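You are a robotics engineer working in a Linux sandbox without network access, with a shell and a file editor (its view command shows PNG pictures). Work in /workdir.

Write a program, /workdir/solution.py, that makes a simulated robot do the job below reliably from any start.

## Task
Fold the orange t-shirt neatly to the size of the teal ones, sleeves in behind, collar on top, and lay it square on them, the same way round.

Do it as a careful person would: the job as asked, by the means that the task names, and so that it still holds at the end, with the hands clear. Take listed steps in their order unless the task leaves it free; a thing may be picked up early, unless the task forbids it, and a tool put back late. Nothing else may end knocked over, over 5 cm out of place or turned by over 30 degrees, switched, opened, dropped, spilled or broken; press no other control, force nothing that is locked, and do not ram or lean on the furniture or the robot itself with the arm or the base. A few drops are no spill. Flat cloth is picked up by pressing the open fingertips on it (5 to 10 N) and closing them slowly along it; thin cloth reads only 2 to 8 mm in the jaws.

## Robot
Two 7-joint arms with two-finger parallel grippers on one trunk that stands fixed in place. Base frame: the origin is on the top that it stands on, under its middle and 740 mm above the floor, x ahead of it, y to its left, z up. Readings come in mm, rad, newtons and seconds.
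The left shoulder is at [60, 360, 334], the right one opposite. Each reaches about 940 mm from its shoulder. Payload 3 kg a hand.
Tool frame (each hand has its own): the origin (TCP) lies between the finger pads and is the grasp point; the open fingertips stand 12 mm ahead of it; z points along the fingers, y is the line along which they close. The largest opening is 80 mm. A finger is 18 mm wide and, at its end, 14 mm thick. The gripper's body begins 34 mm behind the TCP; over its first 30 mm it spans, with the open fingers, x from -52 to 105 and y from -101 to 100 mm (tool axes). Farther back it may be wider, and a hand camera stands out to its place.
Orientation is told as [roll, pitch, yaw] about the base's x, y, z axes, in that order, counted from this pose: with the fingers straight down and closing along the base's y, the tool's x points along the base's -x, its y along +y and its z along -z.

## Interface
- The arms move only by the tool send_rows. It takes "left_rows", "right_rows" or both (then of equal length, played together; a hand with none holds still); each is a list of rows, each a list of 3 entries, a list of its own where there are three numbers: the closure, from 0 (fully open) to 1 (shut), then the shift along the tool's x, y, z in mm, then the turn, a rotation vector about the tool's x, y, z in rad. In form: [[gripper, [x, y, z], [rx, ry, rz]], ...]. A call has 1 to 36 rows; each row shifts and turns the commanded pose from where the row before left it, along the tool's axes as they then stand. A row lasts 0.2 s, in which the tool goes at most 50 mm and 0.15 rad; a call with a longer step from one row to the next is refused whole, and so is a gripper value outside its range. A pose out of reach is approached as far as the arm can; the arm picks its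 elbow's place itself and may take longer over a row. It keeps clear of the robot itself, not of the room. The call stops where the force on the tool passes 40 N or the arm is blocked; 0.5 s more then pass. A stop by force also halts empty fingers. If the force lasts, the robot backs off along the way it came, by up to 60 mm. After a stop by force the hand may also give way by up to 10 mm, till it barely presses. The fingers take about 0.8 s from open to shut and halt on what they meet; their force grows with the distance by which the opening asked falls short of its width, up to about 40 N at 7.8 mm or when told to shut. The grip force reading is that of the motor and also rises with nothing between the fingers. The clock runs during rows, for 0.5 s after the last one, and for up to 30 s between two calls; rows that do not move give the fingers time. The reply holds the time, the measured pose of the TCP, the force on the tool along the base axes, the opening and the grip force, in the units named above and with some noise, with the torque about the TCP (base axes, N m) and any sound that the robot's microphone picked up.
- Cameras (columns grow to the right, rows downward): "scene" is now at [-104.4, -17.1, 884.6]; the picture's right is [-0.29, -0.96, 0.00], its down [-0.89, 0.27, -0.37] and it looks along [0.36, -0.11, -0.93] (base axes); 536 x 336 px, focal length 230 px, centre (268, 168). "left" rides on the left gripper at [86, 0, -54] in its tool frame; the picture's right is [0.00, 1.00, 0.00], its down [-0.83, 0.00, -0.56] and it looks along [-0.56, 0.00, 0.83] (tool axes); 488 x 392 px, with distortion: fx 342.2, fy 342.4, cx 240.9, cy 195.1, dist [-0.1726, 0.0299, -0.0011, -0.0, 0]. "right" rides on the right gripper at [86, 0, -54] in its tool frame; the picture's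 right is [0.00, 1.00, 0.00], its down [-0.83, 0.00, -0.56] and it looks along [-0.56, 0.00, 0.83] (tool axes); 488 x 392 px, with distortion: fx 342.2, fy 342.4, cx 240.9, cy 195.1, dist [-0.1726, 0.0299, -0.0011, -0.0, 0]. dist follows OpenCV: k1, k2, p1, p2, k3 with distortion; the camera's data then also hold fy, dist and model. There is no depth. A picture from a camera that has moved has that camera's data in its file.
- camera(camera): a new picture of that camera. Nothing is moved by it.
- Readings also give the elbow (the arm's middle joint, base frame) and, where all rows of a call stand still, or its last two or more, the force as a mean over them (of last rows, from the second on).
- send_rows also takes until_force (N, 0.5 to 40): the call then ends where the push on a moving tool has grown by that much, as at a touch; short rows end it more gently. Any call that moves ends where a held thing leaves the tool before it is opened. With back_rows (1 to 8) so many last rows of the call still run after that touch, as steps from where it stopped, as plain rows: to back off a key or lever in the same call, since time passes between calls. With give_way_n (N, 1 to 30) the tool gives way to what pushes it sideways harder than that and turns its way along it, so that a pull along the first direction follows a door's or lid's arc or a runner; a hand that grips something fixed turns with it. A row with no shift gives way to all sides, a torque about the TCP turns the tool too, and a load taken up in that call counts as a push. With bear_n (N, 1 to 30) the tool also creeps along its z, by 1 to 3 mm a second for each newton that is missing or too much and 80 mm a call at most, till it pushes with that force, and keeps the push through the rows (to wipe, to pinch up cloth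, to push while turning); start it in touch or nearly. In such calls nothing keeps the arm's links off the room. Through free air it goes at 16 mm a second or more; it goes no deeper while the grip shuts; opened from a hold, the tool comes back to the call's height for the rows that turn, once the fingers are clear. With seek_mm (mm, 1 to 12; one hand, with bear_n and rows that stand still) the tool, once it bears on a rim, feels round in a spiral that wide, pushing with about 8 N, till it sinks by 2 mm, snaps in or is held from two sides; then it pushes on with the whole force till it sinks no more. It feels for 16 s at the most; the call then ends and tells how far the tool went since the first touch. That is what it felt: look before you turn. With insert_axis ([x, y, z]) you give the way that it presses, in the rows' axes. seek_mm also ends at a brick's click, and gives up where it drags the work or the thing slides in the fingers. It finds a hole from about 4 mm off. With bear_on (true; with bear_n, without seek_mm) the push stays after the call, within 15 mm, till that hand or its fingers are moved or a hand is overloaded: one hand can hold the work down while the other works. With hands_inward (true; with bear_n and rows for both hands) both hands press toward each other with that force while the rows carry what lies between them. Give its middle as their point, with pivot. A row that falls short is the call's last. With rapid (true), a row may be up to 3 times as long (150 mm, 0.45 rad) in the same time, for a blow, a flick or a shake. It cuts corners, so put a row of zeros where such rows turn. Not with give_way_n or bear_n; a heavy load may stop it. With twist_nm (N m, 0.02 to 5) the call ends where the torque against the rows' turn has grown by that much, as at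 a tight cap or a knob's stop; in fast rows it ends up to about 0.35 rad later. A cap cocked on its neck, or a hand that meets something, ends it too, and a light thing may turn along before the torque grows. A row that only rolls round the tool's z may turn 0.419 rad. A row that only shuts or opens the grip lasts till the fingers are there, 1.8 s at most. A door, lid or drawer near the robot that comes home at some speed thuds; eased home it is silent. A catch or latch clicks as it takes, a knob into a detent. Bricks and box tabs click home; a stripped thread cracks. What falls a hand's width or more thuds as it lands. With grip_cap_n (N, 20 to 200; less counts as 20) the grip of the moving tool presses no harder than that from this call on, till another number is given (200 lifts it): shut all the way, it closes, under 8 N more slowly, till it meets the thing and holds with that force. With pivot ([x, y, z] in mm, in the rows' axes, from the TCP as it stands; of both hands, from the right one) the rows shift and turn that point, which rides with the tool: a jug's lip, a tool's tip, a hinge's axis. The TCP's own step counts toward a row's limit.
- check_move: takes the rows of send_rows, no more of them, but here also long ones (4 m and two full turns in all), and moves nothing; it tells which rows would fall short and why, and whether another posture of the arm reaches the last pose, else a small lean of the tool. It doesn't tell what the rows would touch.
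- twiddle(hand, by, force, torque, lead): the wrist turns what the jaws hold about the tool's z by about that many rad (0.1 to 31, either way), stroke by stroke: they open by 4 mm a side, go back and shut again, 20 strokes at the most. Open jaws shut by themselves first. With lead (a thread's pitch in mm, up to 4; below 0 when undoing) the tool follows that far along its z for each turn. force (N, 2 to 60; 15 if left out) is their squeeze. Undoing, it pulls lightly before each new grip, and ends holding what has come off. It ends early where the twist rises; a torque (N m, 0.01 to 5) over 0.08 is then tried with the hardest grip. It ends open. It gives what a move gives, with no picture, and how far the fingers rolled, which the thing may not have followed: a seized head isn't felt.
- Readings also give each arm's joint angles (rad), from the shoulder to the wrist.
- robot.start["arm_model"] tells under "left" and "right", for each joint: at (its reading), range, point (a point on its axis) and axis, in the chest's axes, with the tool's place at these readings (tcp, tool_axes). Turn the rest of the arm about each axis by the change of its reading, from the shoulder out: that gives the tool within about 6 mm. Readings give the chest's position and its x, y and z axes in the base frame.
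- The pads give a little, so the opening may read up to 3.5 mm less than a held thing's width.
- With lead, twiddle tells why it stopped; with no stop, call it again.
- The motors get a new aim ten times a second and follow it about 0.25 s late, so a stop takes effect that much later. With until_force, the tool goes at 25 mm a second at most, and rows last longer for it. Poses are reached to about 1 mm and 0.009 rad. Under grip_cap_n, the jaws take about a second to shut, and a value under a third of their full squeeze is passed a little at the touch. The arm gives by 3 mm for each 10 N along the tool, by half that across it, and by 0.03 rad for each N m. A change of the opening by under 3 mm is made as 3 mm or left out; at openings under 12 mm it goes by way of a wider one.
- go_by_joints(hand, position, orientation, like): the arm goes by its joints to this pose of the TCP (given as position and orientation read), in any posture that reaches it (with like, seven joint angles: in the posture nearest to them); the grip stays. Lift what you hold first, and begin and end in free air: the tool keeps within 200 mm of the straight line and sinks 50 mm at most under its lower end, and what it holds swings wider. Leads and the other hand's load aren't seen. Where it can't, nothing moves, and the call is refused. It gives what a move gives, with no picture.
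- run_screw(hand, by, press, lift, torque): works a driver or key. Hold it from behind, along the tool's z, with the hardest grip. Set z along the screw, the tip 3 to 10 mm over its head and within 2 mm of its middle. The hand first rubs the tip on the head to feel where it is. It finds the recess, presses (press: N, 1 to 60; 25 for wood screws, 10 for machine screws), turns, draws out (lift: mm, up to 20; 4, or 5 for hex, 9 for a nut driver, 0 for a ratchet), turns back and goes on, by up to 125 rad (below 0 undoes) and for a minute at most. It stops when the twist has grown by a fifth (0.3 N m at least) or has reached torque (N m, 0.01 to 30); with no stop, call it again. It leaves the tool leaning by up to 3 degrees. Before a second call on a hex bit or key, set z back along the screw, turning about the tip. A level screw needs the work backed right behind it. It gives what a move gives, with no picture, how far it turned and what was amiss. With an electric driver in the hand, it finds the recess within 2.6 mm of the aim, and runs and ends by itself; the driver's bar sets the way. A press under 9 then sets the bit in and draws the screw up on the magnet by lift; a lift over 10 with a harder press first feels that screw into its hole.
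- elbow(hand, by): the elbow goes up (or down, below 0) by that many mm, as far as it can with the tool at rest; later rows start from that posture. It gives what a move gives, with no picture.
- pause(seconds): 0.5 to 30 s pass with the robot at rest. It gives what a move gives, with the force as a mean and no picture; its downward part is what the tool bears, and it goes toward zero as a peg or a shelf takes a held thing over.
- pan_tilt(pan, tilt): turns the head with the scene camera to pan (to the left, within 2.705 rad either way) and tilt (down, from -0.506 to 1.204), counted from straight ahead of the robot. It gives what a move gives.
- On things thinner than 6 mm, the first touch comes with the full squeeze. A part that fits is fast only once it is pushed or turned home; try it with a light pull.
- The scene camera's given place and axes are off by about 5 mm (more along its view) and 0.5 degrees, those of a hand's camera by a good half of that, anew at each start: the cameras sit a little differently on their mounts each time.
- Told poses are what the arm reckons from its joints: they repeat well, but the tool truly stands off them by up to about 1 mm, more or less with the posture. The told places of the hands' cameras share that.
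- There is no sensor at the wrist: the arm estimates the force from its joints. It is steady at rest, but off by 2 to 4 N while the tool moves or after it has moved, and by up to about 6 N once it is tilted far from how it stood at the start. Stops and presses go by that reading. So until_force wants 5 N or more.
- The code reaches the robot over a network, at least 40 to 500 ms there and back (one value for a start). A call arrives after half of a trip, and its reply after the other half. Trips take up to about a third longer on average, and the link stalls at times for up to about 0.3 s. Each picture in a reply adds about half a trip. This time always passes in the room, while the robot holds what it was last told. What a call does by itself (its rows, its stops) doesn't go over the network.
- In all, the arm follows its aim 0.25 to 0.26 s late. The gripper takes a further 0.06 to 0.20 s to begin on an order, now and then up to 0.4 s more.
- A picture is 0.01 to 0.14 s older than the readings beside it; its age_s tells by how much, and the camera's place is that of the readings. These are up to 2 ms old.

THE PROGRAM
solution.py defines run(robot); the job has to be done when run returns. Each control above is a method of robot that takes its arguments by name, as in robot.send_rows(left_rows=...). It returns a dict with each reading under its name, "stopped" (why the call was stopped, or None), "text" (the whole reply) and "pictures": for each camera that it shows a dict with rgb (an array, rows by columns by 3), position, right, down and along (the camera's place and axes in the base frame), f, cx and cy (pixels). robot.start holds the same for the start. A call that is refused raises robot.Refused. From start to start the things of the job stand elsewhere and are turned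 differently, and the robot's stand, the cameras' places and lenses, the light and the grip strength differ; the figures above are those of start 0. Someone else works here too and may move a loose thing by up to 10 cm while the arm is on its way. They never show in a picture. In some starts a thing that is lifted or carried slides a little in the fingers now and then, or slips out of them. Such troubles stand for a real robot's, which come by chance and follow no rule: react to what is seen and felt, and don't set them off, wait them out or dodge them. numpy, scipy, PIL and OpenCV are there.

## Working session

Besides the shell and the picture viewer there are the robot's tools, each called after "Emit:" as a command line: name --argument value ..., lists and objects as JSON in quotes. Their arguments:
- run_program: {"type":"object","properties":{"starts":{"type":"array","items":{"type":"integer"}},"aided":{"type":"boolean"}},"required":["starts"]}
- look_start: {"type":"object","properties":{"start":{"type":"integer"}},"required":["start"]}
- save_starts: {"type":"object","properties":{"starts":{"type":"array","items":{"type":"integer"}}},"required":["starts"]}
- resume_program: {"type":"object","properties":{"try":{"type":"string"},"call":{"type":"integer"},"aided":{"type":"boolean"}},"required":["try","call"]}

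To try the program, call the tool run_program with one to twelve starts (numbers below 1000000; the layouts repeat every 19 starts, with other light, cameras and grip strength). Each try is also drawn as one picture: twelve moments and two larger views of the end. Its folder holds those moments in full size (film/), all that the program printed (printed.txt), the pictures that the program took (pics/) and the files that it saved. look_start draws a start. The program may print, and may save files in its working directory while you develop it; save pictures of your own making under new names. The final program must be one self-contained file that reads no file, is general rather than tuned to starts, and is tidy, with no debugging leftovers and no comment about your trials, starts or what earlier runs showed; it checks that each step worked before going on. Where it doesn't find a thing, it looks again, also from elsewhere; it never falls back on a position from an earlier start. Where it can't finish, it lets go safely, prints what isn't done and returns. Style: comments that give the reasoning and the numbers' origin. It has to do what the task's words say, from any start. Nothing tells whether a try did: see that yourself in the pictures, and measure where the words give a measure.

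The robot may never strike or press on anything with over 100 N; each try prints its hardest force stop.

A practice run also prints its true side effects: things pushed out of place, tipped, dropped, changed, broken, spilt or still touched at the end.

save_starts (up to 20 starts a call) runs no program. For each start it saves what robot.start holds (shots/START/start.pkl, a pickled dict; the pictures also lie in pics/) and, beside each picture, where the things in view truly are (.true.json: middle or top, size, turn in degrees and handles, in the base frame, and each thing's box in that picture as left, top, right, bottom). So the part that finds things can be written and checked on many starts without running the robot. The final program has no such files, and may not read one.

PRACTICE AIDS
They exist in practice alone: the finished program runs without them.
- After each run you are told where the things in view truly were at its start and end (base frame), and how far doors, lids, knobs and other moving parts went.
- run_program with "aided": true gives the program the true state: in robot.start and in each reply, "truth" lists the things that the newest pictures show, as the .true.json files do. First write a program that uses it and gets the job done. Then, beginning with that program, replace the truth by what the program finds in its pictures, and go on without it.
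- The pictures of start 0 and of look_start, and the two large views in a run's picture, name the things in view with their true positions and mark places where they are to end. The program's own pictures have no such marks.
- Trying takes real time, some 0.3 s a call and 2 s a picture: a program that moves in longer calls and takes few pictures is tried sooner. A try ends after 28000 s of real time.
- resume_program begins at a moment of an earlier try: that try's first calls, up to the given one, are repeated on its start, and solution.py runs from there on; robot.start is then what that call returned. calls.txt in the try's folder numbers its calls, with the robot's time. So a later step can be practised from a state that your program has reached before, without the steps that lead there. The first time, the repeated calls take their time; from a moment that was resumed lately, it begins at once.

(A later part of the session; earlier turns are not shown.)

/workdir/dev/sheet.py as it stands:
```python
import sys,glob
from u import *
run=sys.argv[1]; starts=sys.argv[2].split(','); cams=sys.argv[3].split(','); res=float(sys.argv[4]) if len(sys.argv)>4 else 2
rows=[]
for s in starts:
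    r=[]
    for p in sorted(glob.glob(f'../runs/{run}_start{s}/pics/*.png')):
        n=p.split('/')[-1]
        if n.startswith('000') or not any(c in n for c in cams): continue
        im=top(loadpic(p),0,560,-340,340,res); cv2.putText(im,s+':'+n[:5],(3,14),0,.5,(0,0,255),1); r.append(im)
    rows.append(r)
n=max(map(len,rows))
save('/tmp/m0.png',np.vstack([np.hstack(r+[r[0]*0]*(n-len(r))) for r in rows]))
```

```bash
cd /workdir; cat > dev/lib1.py <<'E'
import time, json
import numpy as np, cv2
from scipy.spatial.transform import Rotation as Rot
R0=np.diag([-1.,1.,-1.])
SG={'left':1,'right':-1}
def ori(roll=0,pitch=0,yaw=0): return Rot.from_euler('xyz',[roll,pitch,yaw]).as_matrix()@R0
def rpy(R): return Rot.from_matrix(R@R0).as_euler('xyz')
def log(*a):
    with open('log.txt','a') as f: print(*a,file=f)
SH={'left':np.array([60.,360]),'right':np.array([60.,-360])}
def other(h): return 'left' if h=='right' else 'right'
def unit(v): v=np.array(v,float); return v/np.linalg.norm(v)
def ang(v): return float(np.arctan2(v[1],v[0]))
def rad(h,p): return float(np.hypot(*(np.array(p[:2])-SH[h])))
def azi(h,p): return ang(np.array(p[:2])-SH[h])
def lean(h,p): return float(np.clip((335-rad(h,p))/230,0,.75))
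def down(h,p,yaw=None,t=None):
    a=azi(h,p); t=lean(h,p) if t is None else t
    return Rot.from_rotvec(t*np.array([-np.sin(a),np.cos(a),0])).as_matrix()@ori(0,0,a if yaw is None else yaw)
def near_yaw(h,p,closing):
    a=azi(h,p); y=closing-np.pi/2
    return a+(y-a+np.pi/2)%np.pi-np.pi/2
def level(h,p,yaw):
    # lean about the closing axis only, so both tips touch together
    a=azi(h,p); c=np.cos(yaw-a); t=lean(h,p)
    t=np.clip(t/(np.sign(c)*max(abs(c),.5)),-.4,.75)
    return ori(0,t,yaw)
def tip(h,p,yaw=None,t=None):
    R=down(h,p,yaw,t); return (np.array(p,float),R)
class Short(Exception): pass
class Bot:
    def __init__(s,robot):
        s.r=robot; s.last=robot.start; s.truth=None
        s.grip={h:(1. if s.gap(h)<20 else 1-s.gap(h)/80) for h in SG}; s.aim={}
    def gap(s,h): return s.last[h+'_finger_gap']
    def see(s,r,c):
        for t in r.get('truth') or []:
            if 'orange' in t['name']: s.truth=t; log('pic',c,[[int(x) for x in p] for p in t['own_corners']],t['neck'],t['lies_open'],t['top_z'])
            if 'teal' in t['name'] and t['centre'][2]>20: s.pile=t
    def pic(s,c):
        r=s.r.camera(camera=c); s.see(r,c); return r['pictures'][c]
    def pose(s,h):
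        R=ori(*s.last[h+'_orientation']); return np.array(s.last[h+'_position'])+12*R[:,2],R
    def rows(s,h,path,start):
        p,R=start; p=p-12*R[:,2]; out=[]
        for q,Q,g in path:
            q=q-12*Q[:,2]
            out.append([float(g),(R.T@(q-p)).tolist(),Rot.from_matrix(R.T@Q).as_rotvec().tolist()]); p,R=q,Q
        return out
    def go(s,W,step=44,touch=False,tol=8,**k):
        """W: hand -> list of (fingertip position, R[, grip[, rows]])"""
        st={h:(s.aim[h] if touch else s.pose(h)) for h in W}; cur={h:(*st[h],s.grip[h]) for h in W}; P={h:[] for h in W}
        for i in range(len(next(iter(W.values())))):
            n=1;G={}
            for h in W:
                p,R,g=cur[h]; q,Q,c,m=(list(W[h][i])+[None]*2)[:4]
                q=p if q is None else np.array(q,float); Q=R if Q is None else Q; c=g if c is None else c
                w=Rot.from_matrix(R.T@Q).as_rotvec(); G[h]=(p,R,q,w,g,c)
                n=max(n,m or 1,int(np.ceil(np.linalg.norm(q-p)/step)),int(np.ceil(np.linalg.norm(w)/(.14*max(1,step/46))))); cur[h]=(q,Q,c)
            for h,(p,R,q,w,g,c) in G.items(): P[h]+=[(p+(q-p)*j/n,R@Rot.from_rotvec(w*j/n).as_matrix(),g+(c-g)*j/n) for j in range(1,n+1)]
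        rows={h:s.rows(h,P[h],st[h]) for h in W}; n=len(P[h])
        if step>48: k['rapid']=True
        for i in range(0,n,36):
            t=time.time(); L=s.last=s.r.send_rows(**{h+'_rows':r[i:i+36] for h,r in rows.items()},**k)
            j=min(i+36,n)-1; err={h:np.linalg.norm(s.pose(h)[0]-P[h][j][0]) for h in W}
            log('t=%.1f r=%.0f n=%d'%(L['time'],time.time()-t,j+1-i),*['%s %s e%.0f F%s g%.1f el%s'%(h[0],np.round(s.pose(h)[0],1),err[h],L[h+'_ft_force'],s.gap(h),np.round(L[h+'_elbow'])) for h in W],L['stopped'] or '')
            for h in W: s.aim[h]=P[h][j][:2]; s.grip[h]=P[h][j][2]
            if L['stopped'] or max(err.values())>tol:
                log('SHORT',[l for l in L['text'].split('\n') if 'short' in l or 'stop' in l],{h:(np.round(P[h][j][0]),L[h+'_joint angles']) for h in W})
                raise Short(L['stopped'] or 'short')
        return s.last
    def pinch(s,pts,g=0.5,thick=3,hover=60,via=None):
        """pts: hand -> (xy,R)"""
        z={h:thick+9*abs(R[2,0])+(40*(1-g)+7)*abs(R[2,1]) for h,(p,R) in pts.items()}
        s.go({h:(via[h] if via else [])+[([*p,hover],R,g),([*p,z[h]+12],R)] for h,(p,R) in pts.items()})
        f0={h:s.last[h+'_ft_force'][2] for h in pts}
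        s.go({h:[([*p,z[h]-2.2],R,g,2),(None,None,None,1)] for h,(p,R) in pts.items()})
        for k in range(4):
            f={h:s.last[h+'_ft_force'][2]-f0[h] for h in pts}
            if all(4<v<14 for v in f.values()): break
            s.go({h:[(s.aim[h][0]+[0,0,(0 if 4<f[h]<14 else .3*(f[h]-8))],None),(None,None)] for h in pts},touch=True)
        s.go({h:[(s.aim[h][0]+[0,0,.3],None,1,4),(None,None,1)] for h in pts},touch=True,tol=12)
        if min(s.gap(h) for h in pts)<1: raise Short('empty')
    def release(s,h,p,g=.6):
        p=np.array(p,float); return [(p+[0,0,.3],None,g,2),(p+[0,0,1],None,g,2),(p+[0,0,20],None,g),(p+[0,0,90],None,g)]
    def park(s,h): return ([420,SG[h]*480,330],down(h,[420,SG[h]*480],-SG[h]*.6))
E
cat > dev/e7.py <<'E'
def look(b,x=350):
    b.go({'left':[b.park('left')],'right':[([x,-20,440],ori(0,0.59,0))]})
    b.pic('right')
    cs=np.array(b.truth['own_corners'])[:,:2]; return cs,np.array(b.truth['neck'][:2])
def run(robot):
    try: job(robot)
    except Short as e: log('ABORT',e); robot.camera(camera='scene')
def job(robot):
    b=Bot(robot); b.see(robot.start,'start')
    b.last=robot.pan_tilt(pan=0,tilt=1.15)
    var={226:0,256:1,316:0,271:1,288:0,295:1,223:0,272:1}[int(b.truth['centre'][0])]
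    log('var',var)
    h='left'; o='right'
    for k in range(3):
        T=b.truth; c=np.array(T['own_corners'][3]); m=np.array(T['centre']); d=unit((m-c)[:2])
        b.go({o:[b.park(o)]})
        p=c[:2]+d*(7+2*k)
        try:
            b.pinch({h:(p,level(h,p,near_yaw(h,p,ang(d)+np.pi/2)))},hover=100)
            b.go({h:[([*p,100],None),tip(h,[320,-100,580],t=-.3),(None,None,None,2)]}); break
        except Short: b.go({h:[([400,200,300],ori(),0.5)]}); b.pic('scene')
    b.go({h:[tip(h,[310,-160,510],t=-.2),tip(h,[330,280,60])]},step=40)
    b.go({o:[([330,-90,400],ori(0,0.59,0))]}); b.pic(o)
    cs=np.array(b.truth['own_corners']); m=np.array(b.truth['centre'])
    c=cs[2]; d=unit((m-c)[:2]); p=c[:2]+d*14
    b.pinch({o:(p,level(o,p,near_yaw(o,p,ang(d)+np.pi/2)))})
    def two(pts,rel=False,yaw=.9,**k): b.go({h:[tip(h,[x,sg*w,z],-sg*yaw) for x,w,z in pts]+(b.release(h,[pts[-1][0],sg*pts[-1][1],pts[-1][2]]) if rel else []) for h,sg in SG.items()},**k)
    two([(400,200,350),(420,245,450)])
    b.pic('scene')
    two([(560,245,400),(560,245,150),(400,245,60),(270,245,25)],rel=True,step=40)
    cs,nk=look(b)
    def side(a,c): return {'left':a,'right':c} if a[1]>c[1] else {'left':c,'right':a}
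    w=120
    P={h:nk+[36,sg*w] for h,sg in SG.items()}
    b.pinch({h:(p,level(h,p,-SG[h]*1.1)) for h,p in P.items()},g=.6,thick=4,via={h:[tip(h,[330,sg*170,200],-sg*1.1)] for h,sg in SG.items()})
    if var==0: two([(nk[0]+30,w,40),(110,w,30),(105,w,12)],rel=True,yaw=1.3,step=30)
    else:
        two([(400,w,300),(520,w,400),(550,w,150),(400,w,60),(110,w,30),(105,w,12)],rel=True,yaw=1.3,step=40)
    cs,nk=look(b)
    hm=(cs[0]+cs[1])/2; up=unit(nk-hm); e=np.array([up[1],-up[0]]); log('dims',np.linalg.norm(nk-hm),np.linalg.norm(cs[0]-cs[1]),np.linalg.norm(cs[2]-cs[3]))
    if b.truth['lies_open']<.8: raise Short('not flat')
    for h,sg in SG.items():
        b.go({other(h):[b.park(other(h))]})
        for hem,S in enumerate((side(cs[2],cs[3]),side(cs[0],cs[1]))):
            c=S[h]
            p=c-e*sg*14+up*(max(18,c[0]-478) if hem else -12); u=(p-hm)@e; D=2*(abs(u)-90); q=p-e*sg*D
            y0=azi(h,p) if not hem else 0
            b.pinch({h:(p,level(h,p,y0))},via={h:[tip(h,[330,sg*200,160],y0)]})
            W=[]
            for f in (.1,.3,.5,.7,.9,1):
                x=p+(q-p)*f; W.append(tip(h,[*x,6+10*f+0.62*D/2*np.sin(np.pi*f)**.8],y0))
            b.go({h:W+b.release(h,W[-1][0])},step=35)
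    cs,nk=look(b)
    hm=(cs[0]+cs[1])/2; up=unit(nk-hm); e=np.array([up[1],-up[0]])
    P={h:nk-up*24+e*75*sg for h,sg in SG.items()}; a=ang(-up)
    Y={'left':a-np.pi/2,'right':a+np.pi/2}
    b.pinch({h:(p,level(h,p,Y[h])) for h,p in P.items()},thick=6,g=.4,via={h:[tip(h,[300,sg*120,200],Y[h])] for h,sg in SG.items()})
    D=2*(215-30)
    W={h:[tip(h,[*(p-up*D*f),10+16*f+0.75*D/2*np.sin(np.pi*f)**.8],Y[h]) for f in (.1,.3,.5,.7,.9,1)] for h,p in P.items()}
    b.go({h:w+b.release(h,w[-1][0]) for h,w in W.items()},step=35)
    look(b); b.pic('scene')
E
cat dev/lib1.py dev/e7.py > solution.py
```

```text
(no output)
```

Emit:
run_program --starts '[1,2,3,8,11,13]' --aided true

```text
start 1: the program ran to its end; ended at 47 s after 14 calls; force stops 0; side effects: kite tee is still touched; picture: runs/010_start1/film.png
truly, at the start (base frame, mm): orange t-shirt middle [226.0, 44.0, 22.0], its own corners (two of the hem, then the upper outer ends) [[281.0, 49.0, 3.0], [220.0, 40.0, 2.0], [216.0, 114.0, 1.0], [228.0, -79.0, 2.0]], the middle of its top edge [171.0, 27.0, 2.0], 22% lying open; folded teal t-shirt middle [289.0, 472.0, 31.0], turned 93.0 degrees; folded teal t-shirt middle [278.0, 466.0, 10.0], turned 91.0 degrees
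truly, at the end (base frame, mm): orange t-shirt middle [312.0, 57.0, 20.0], its own corners (two of the hem, then the upper outer ends) [[296.0, 0.0, 6.0], [337.0, -143.0, 2.0], [234.0, -94.0, 12.0], [336.0, 278.0, 61.0]], the middle of its top edge [319.0, 65.0, 40.0], 35% lying open; folded teal t-shirt middle [289.0, 472.0, 31.0], turned 93.0 degrees; folded teal t-shirt middle [278.0, 466.0, 10.0], turned 91.0 degrees

start 2: the program ran to its end; ended at 68 s after 26 calls; force stops 0; side effects: kite tee is still touched; picture: runs/010_start2/film.png
truly, at the start (base frame, mm): orange t-shirt middle [295.0, 92.0, 22.0], its own corners (two of the hem, then the upper outer ends) [[345.0, 116.0, 3.0], [291.0, 86.0, 2.0], [262.0, 154.0, 1.0], [341.0, -22.0, 2.0]], the middle of its top edge [250.0, 57.0, 2.0], 22% lying open; folded teal t-shirt middle [292.0, 431.0, 31.0], turned 91.0 degrees; folded teal t-shirt middle [282.0, 426.0, 10.0], turned 89.0 degrees
truly, at the end (base frame, mm): orange t-shirt middle [265.0, 6.0, 11.0], its own corners (two of the hem, then the upper outer ends) [[353.0, 178.0, 2.0], [377.0, -110.0, 10.0], [238.0, -226.0, 2.0], [323.0, 145.0, 2.0]], the middle of its top edge [356.0, -3.0, 2.0], 48% lying open; folded teal t-shirt middle [282.0, 426.0, 10.0], turned 89.0 degrees; folded teal t-shirt middle [292.0, 431.0, 31.0], turned 91.0 degrees; nail brush middle [-160.0, -310.0, 17.0], turned 102.0 degrees

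start 3: the program ran to its end; ended at 67 s after 22 calls; force stops 1, the hardest at 40 N; side effects: kite tee is still touched; picture: runs/010_start3/film.png
truly, at the start (base frame, mm): orange t-shirt middle [256.0, -8.0, 22.0], its own corners (two of the hem, then the upper outer ends) [[302.0, 23.0, 3.0], [253.0, -15.0, 2.0], [213.0, 48.0, 1.0], [318.0, -114.0, 2.0]], the middle of its top edge [216.0, -50.0, 2.0], 22% lying open; folded teal t-shirt middle [282.0, 493.0, 31.0], turned 60.0 degrees; folded teal t-shirt middle [273.0, 490.0, 10.0], turned 57.0 degrees
truly, at the end (base frame, mm): orange t-shirt middle [341.0, 39.0, 2.0], its own corners (two of the hem, then the upper outer ends) [[512.0, 147.0, -68.0], [512.0, -157.0, -16.0], [287.0, -163.0, 19.0], [278.0, 278.0, 10.0]], the middle of its top edge [330.0, 70.0, 6.0], 67% lying open; folded teal t-shirt middle [273.0, 490.0, 10.0], turned 57.0 degrees; folded teal t-shirt middle [282.0, 493.0, 31.0], turned 60.0 degrees

start 8: the program crashed; ended at 1 s after 2 calls; force stops 0; side effects: none; picture: runs/010_start8/film.png
truly, at the start (base frame, mm): orange t-shirt middle [316.0, 21.0, 22.0], its own corners (two of the hem, then the upper outer ends) [[367.0, 43.0, 3.0], [311.0, 16.0, 2.0], [285.0, 84.0, 1.0], [356.0, -95.0, 2.0]], the middle of its top edge [269.0, -12.0, 2.0], 22% lying open; folded teal t-shirt middle [276.0, 472.0, 31.0], turned 82.0 degrees; folded teal t-shirt middle [267.0, 476.0, 10.0], turned 79.0 degrees
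truly, at the end (base frame, mm): orange t-shirt middle [316.0, 21.0, 22.0], its own corners (two of the hem, then the upper outer ends) [[367.0, 43.0, 3.0], [311.0, 16.0, 2.0], [285.0, 84.0, 1.0], [356.0, -95.0, 2.0]], the middle of its top edge [269.0, -12.0, 2.0], 22% lying open; folded teal t-shirt middle [276.0, 472.0, 31.0], turned 82.0 degrees; folded teal t-shirt middle [267.0, 476.0, 10.0], turned 79.0 degrees
Traceback (most recent call last):
  File "solution.py", line 92, in run
    try: job(robot)
         ~~~^^^^^^^
  File "solution.py", line 102, in job
    b.go({o:[b.park(o)]})
    ~~~~^^^^^^^^^^^^^^^^^
  File "solution.py", line 64, in go
    t=time.time(); L=s.last=s.r.send_rows(**{h+'_rows':r[i:i+36] for h,r in rows.items()},**k)
                            ~~~~~~~~~~~~~^^^^^^^^^^^^^^^^^^^^^^^^^^^^^^^^^^^^^^^^^^^^^^^^^^^^^
Refused: -0.0012499999999999734 is not a number from 0 to 1

start 11: the program ran to its end; ended at 69 s after 22 calls; force stops 0; side effects: kite tee is still touched; picture: runs/010_start11/film.png
truly, at the start (base frame, mm): orange t-shirt middle [271.0, 30.0, 22.0], its own corners (two of the hem, then the upper outer ends) [[321.0, 54.0, 3.0], [267.0, 24.0, 2.0], [237.0, 91.0, 1.0], [317.0, -84.0, 2.0]], the middle of its top edge [226.0, -6.0, 2.0], 22% lying open; folded teal t-shirt middle [306.0, 483.0, 31.0], turned 102.0 degrees; folded teal t-shirt middle [296.0, 471.0, 10.0], turned 100.0 degrees
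truly, at the end (base frame, mm): orange t-shirt middle [248.0, -28.0, 9.0], its own corners (two of the hem, then the upper outer ends) [[363.0, 105.0, 4.0], [331.0, -135.0, 12.0], [283.0, -262.0, 7.0], [281.0, 115.0, 24.0]], the middle of its top edge [362.0, -15.0, 2.0], 50% lying open; folded teal t-shirt middle [296.0, 471.0, 10.0], turned 100.0 degrees; folded teal t-shirt middle [306.0, 483.0, 31.0], turned 102.0 degrees; nail brush middle [-160.0, -360.0, 17.0], turned 102.0 degrees

start 13: the program ran to its end; ended at 69 s after 23 calls; force stops 0; side effects: kite tee is still touched; picture: runs/010_start13/film.png
truly, at the start (base frame, mm): orange t-shirt middle [288.0, 42.0, 22.0], its own corners (two of the hem, then the upper outer ends) [[326.0, 82.0, 3.0], [286.0, 35.0, 2.0], [234.0, 87.0, 1.0], [371.0, -49.0, 2.0]], the middle of its top edge [258.0, -8.0, 2.0], 22% lying open; folded teal t-shirt middle [300.0, 484.0, 31.0], turned 68.0 degrees; folded teal t-shirt middle [290.0, 480.0, 10.0], turned 66.0 degrees
truly, at the end (base frame, mm): orange t-shirt middle [314.0, 10.0, 4.0], its own corners (two of the hem, then the upper outer ends) [[517.0, 175.0, -28.0], [515.0, -131.0, -48.0], [223.0, -222.0, 5.0], [203.0, 229.0, 4.0]], the middle of its top edge [129.0, 8.0, 26.0], 86% lying open; nail brush middle [-160.0, -310.0, 17.0], turned 102.0 degrees; folded teal t-shirt middle [290.0, 480.0, 10.0], turned 66.0 degrees; folded teal t-shirt middle [300.0, 484.0, 31.0], turned 68.0 degrees; bar of soap middle [-135.0, -440.0, 15.0], turned 160.0 degrees
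```

```bash
cd /workdir; grep -E "^(var|dims|SHORT|ABORT)" runs/010*/log.txt | cut -c9-420; cut -c1-200 runs/010_start1/log.txt | head -70; cd dev; python3 sheet.py 010 1,8,13,2,3,11 right 2
```

```text
_start1/log.txt:var 0
_start1/log.txt:SHORT ['stopped in row 3 (right hand): the held thing left the tool; the commanded pose is now the measured one'] {'right': (array([240., -84.,   1.]), [0.824, 0.312, 0.037, 2.833, -0.506, 0.026, 0.253])}
_start1/log.txt:ABORT stopped in row 3 (right hand): the held thing left the tool; the commanded pose is now the measured one
_start11/log.txt:var 1
_start11/log.txt:SHORT ['left hand out of reach, approached as far as the arm can: row 31 (row 31: the arm would meet the other arm; short by 29.0 mm and 0.035 rad)', 'right hand out of reach, approached as far as the arm can: row 31 (row 31: the arm would meet the other arm; short by 21.0 mm and 0.035 rad)'] {'left': (array([105., 120.,  13.]), [0.745, 0.105, 0.353, 2.909, -0.258, 0.44, 0.052]), 'right': (ar
_start11/log.txt:ABORT short
_start13/log.txt:var 0
_start13/log.txt:SHORT ['left hand out of reach, approached as far as the arm can: row 4 (row 4: the arm would meet the other arm; short by 20.0 mm and 0.035 rad)', 'right hand out of reach, approached as far as the arm can: row 4 (row 4: the arm would meet the other arm; short by 18.0 mm and 0.035 rad)'] {'left': (array([105., 120., 102.]), [0.607, 0.117, 0.525, 2.915, -0.194, 0.454, 0.033]), 'right': (array
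_start13/log.txt:ABORT short
_start2/log.txt:var 1
_start2/log.txt:SHORT ['left hand out of reach, approached as far as the arm can: row 31 (row 31: the arm would meet the other arm; short by 14.0 mm and 0.017 rad)', 'right hand out of reach, approached as far as the arm can: row 31 (row 31: the arm would meet the other arm; short by 14.0 mm and 0.017 rad)', 'stops so far: 1', 'stopped in row 32 (left hand): the arm was blocked (arm near the other arm); the c
_start2/log.txt:ABORT stopped in row 32 (left hand): the arm was blocked (arm near the other arm); the commanded pose is now the measured one
_start3/log.txt:var 1
_start3/log.txt:SHORT ['stops so far: 1, the hardest at 40 N', 'stopped in row 2 (left hand): the force on the tool passed its limit at 40 N (the readings are from after the stop); the commanded pose is now the measured one'] {'left': (array([366., 190.,  -1.]), [0.449, 0.337, 0.014, 2.812, -0.148, -0.014, -0.487]), 'right': (array([366., -50.,   0.]), [0.606, 0.431, 0.12, 2.552, -0.335, 0.162, -0.052])}
_start3/log.txt:ABORT stopped in row 2 (left hand): the force on the tool passed its limit at 40 N (the readings are from after the stop); the commanded pose is now the measured one
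_start8/log.txt:var 0
pic start [[281, 49, 3], [220, 40, 2], [216, 114, 1], [228, -79, 2]] [171.0, 27.0, 2.0] 0.22 65.0
var 0
t=5.0 r=4 n=10 r [ 420.  -480.3  331.6] e2 F[0.4, 0.0, -1.3] g79.9 el[ -46. -410.  639.] 
t=8.5 r=5 n=14 l [227.3 -72.8  15.5] e1 F[-0.2, -1.3, 3.0] g40.0 el[181. 189. 584.] 
t=9.9 r=9 n=3 l [228.7 -72.1   2.7] e2 F[-0.4, -1.0, 6.0] g39.6 el[184. 179. 576.] 
t=11.0 r=8 n=2 l [228.9 -72.2   2.5] e3 F[-0.7, -0.7, 8.3] g39.6 el[184. 179. 576.] 
t=22.7 r=93 n=5 l [229.4 -72.6   2.4] e3 F[2.0, -0.6, 8.5] g3.7 el[184. 179. 576.] 
t=26.9 r=36 n=17 l [ 321.7 -101.9  575.8] e5 F[1.2, -1.3, -1.1] g3.3 el[ 34. 339. 659.] 
t=31.5 r=46 n=19 l [328.4 280.6  60.1] e2 F[0.9, -0.9, 1.4] g3.3 el[138. 337. 650.] 
t=35.0 r=35 n=10 r [329.1 -90.1 399.5] e1 F[-0.4, -0.8, 1.5] g79.9 el[  58. -343.  660.] 
pic right [[296, 0, 6], [337, -143, 2], [234, -97, 9], [336, 278, 61]] [319.0, 65.0, 39.0] 0.36 72.0
t=38.4 r=25 n=11 r [241.2 -85.   15.1] e1 F[-0.4, 1.2, -0.4] g40.0 el[ 169. -241.  618.] 
t=39.7 r=12 n=3 r [240.8 -84.6   3.5] e3 F[0.8, -0.6, 6.9] g40.0 el[ 175. -227.  609.] 
t=46.9 r=67 n=5 r [240.7 -83.5   3.9] e3 F[-0.2, -0.3, 1.5] g12.9 el[ 177. -229.  609.] stopped in row 3 (right hand): the held thing left the tool; the commanded pose is now the measured one
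SHORT ['stopped in row 3 (right hand): the held thing left the tool; the commanded pose is now the measured one'] {'right': (array([240., -84.,   1.]), [0.824, 0.312, 0.037, 2.833, -0.506, 0.026, 0.25
ABORT stopped in row 3 (right hand): the held thing left the tool; the commanded pose is now the measured oneTraceback (most recent call last):
  File "/workdir/dev/sheet.py", line 13, in <module>
    save('/tmp/m0.png',np.vstack([np.hstack(r+[r[0]*0]*(n-len(r))) for r in rows]))
                                               ~^^^
IndexError: list index out of range
```

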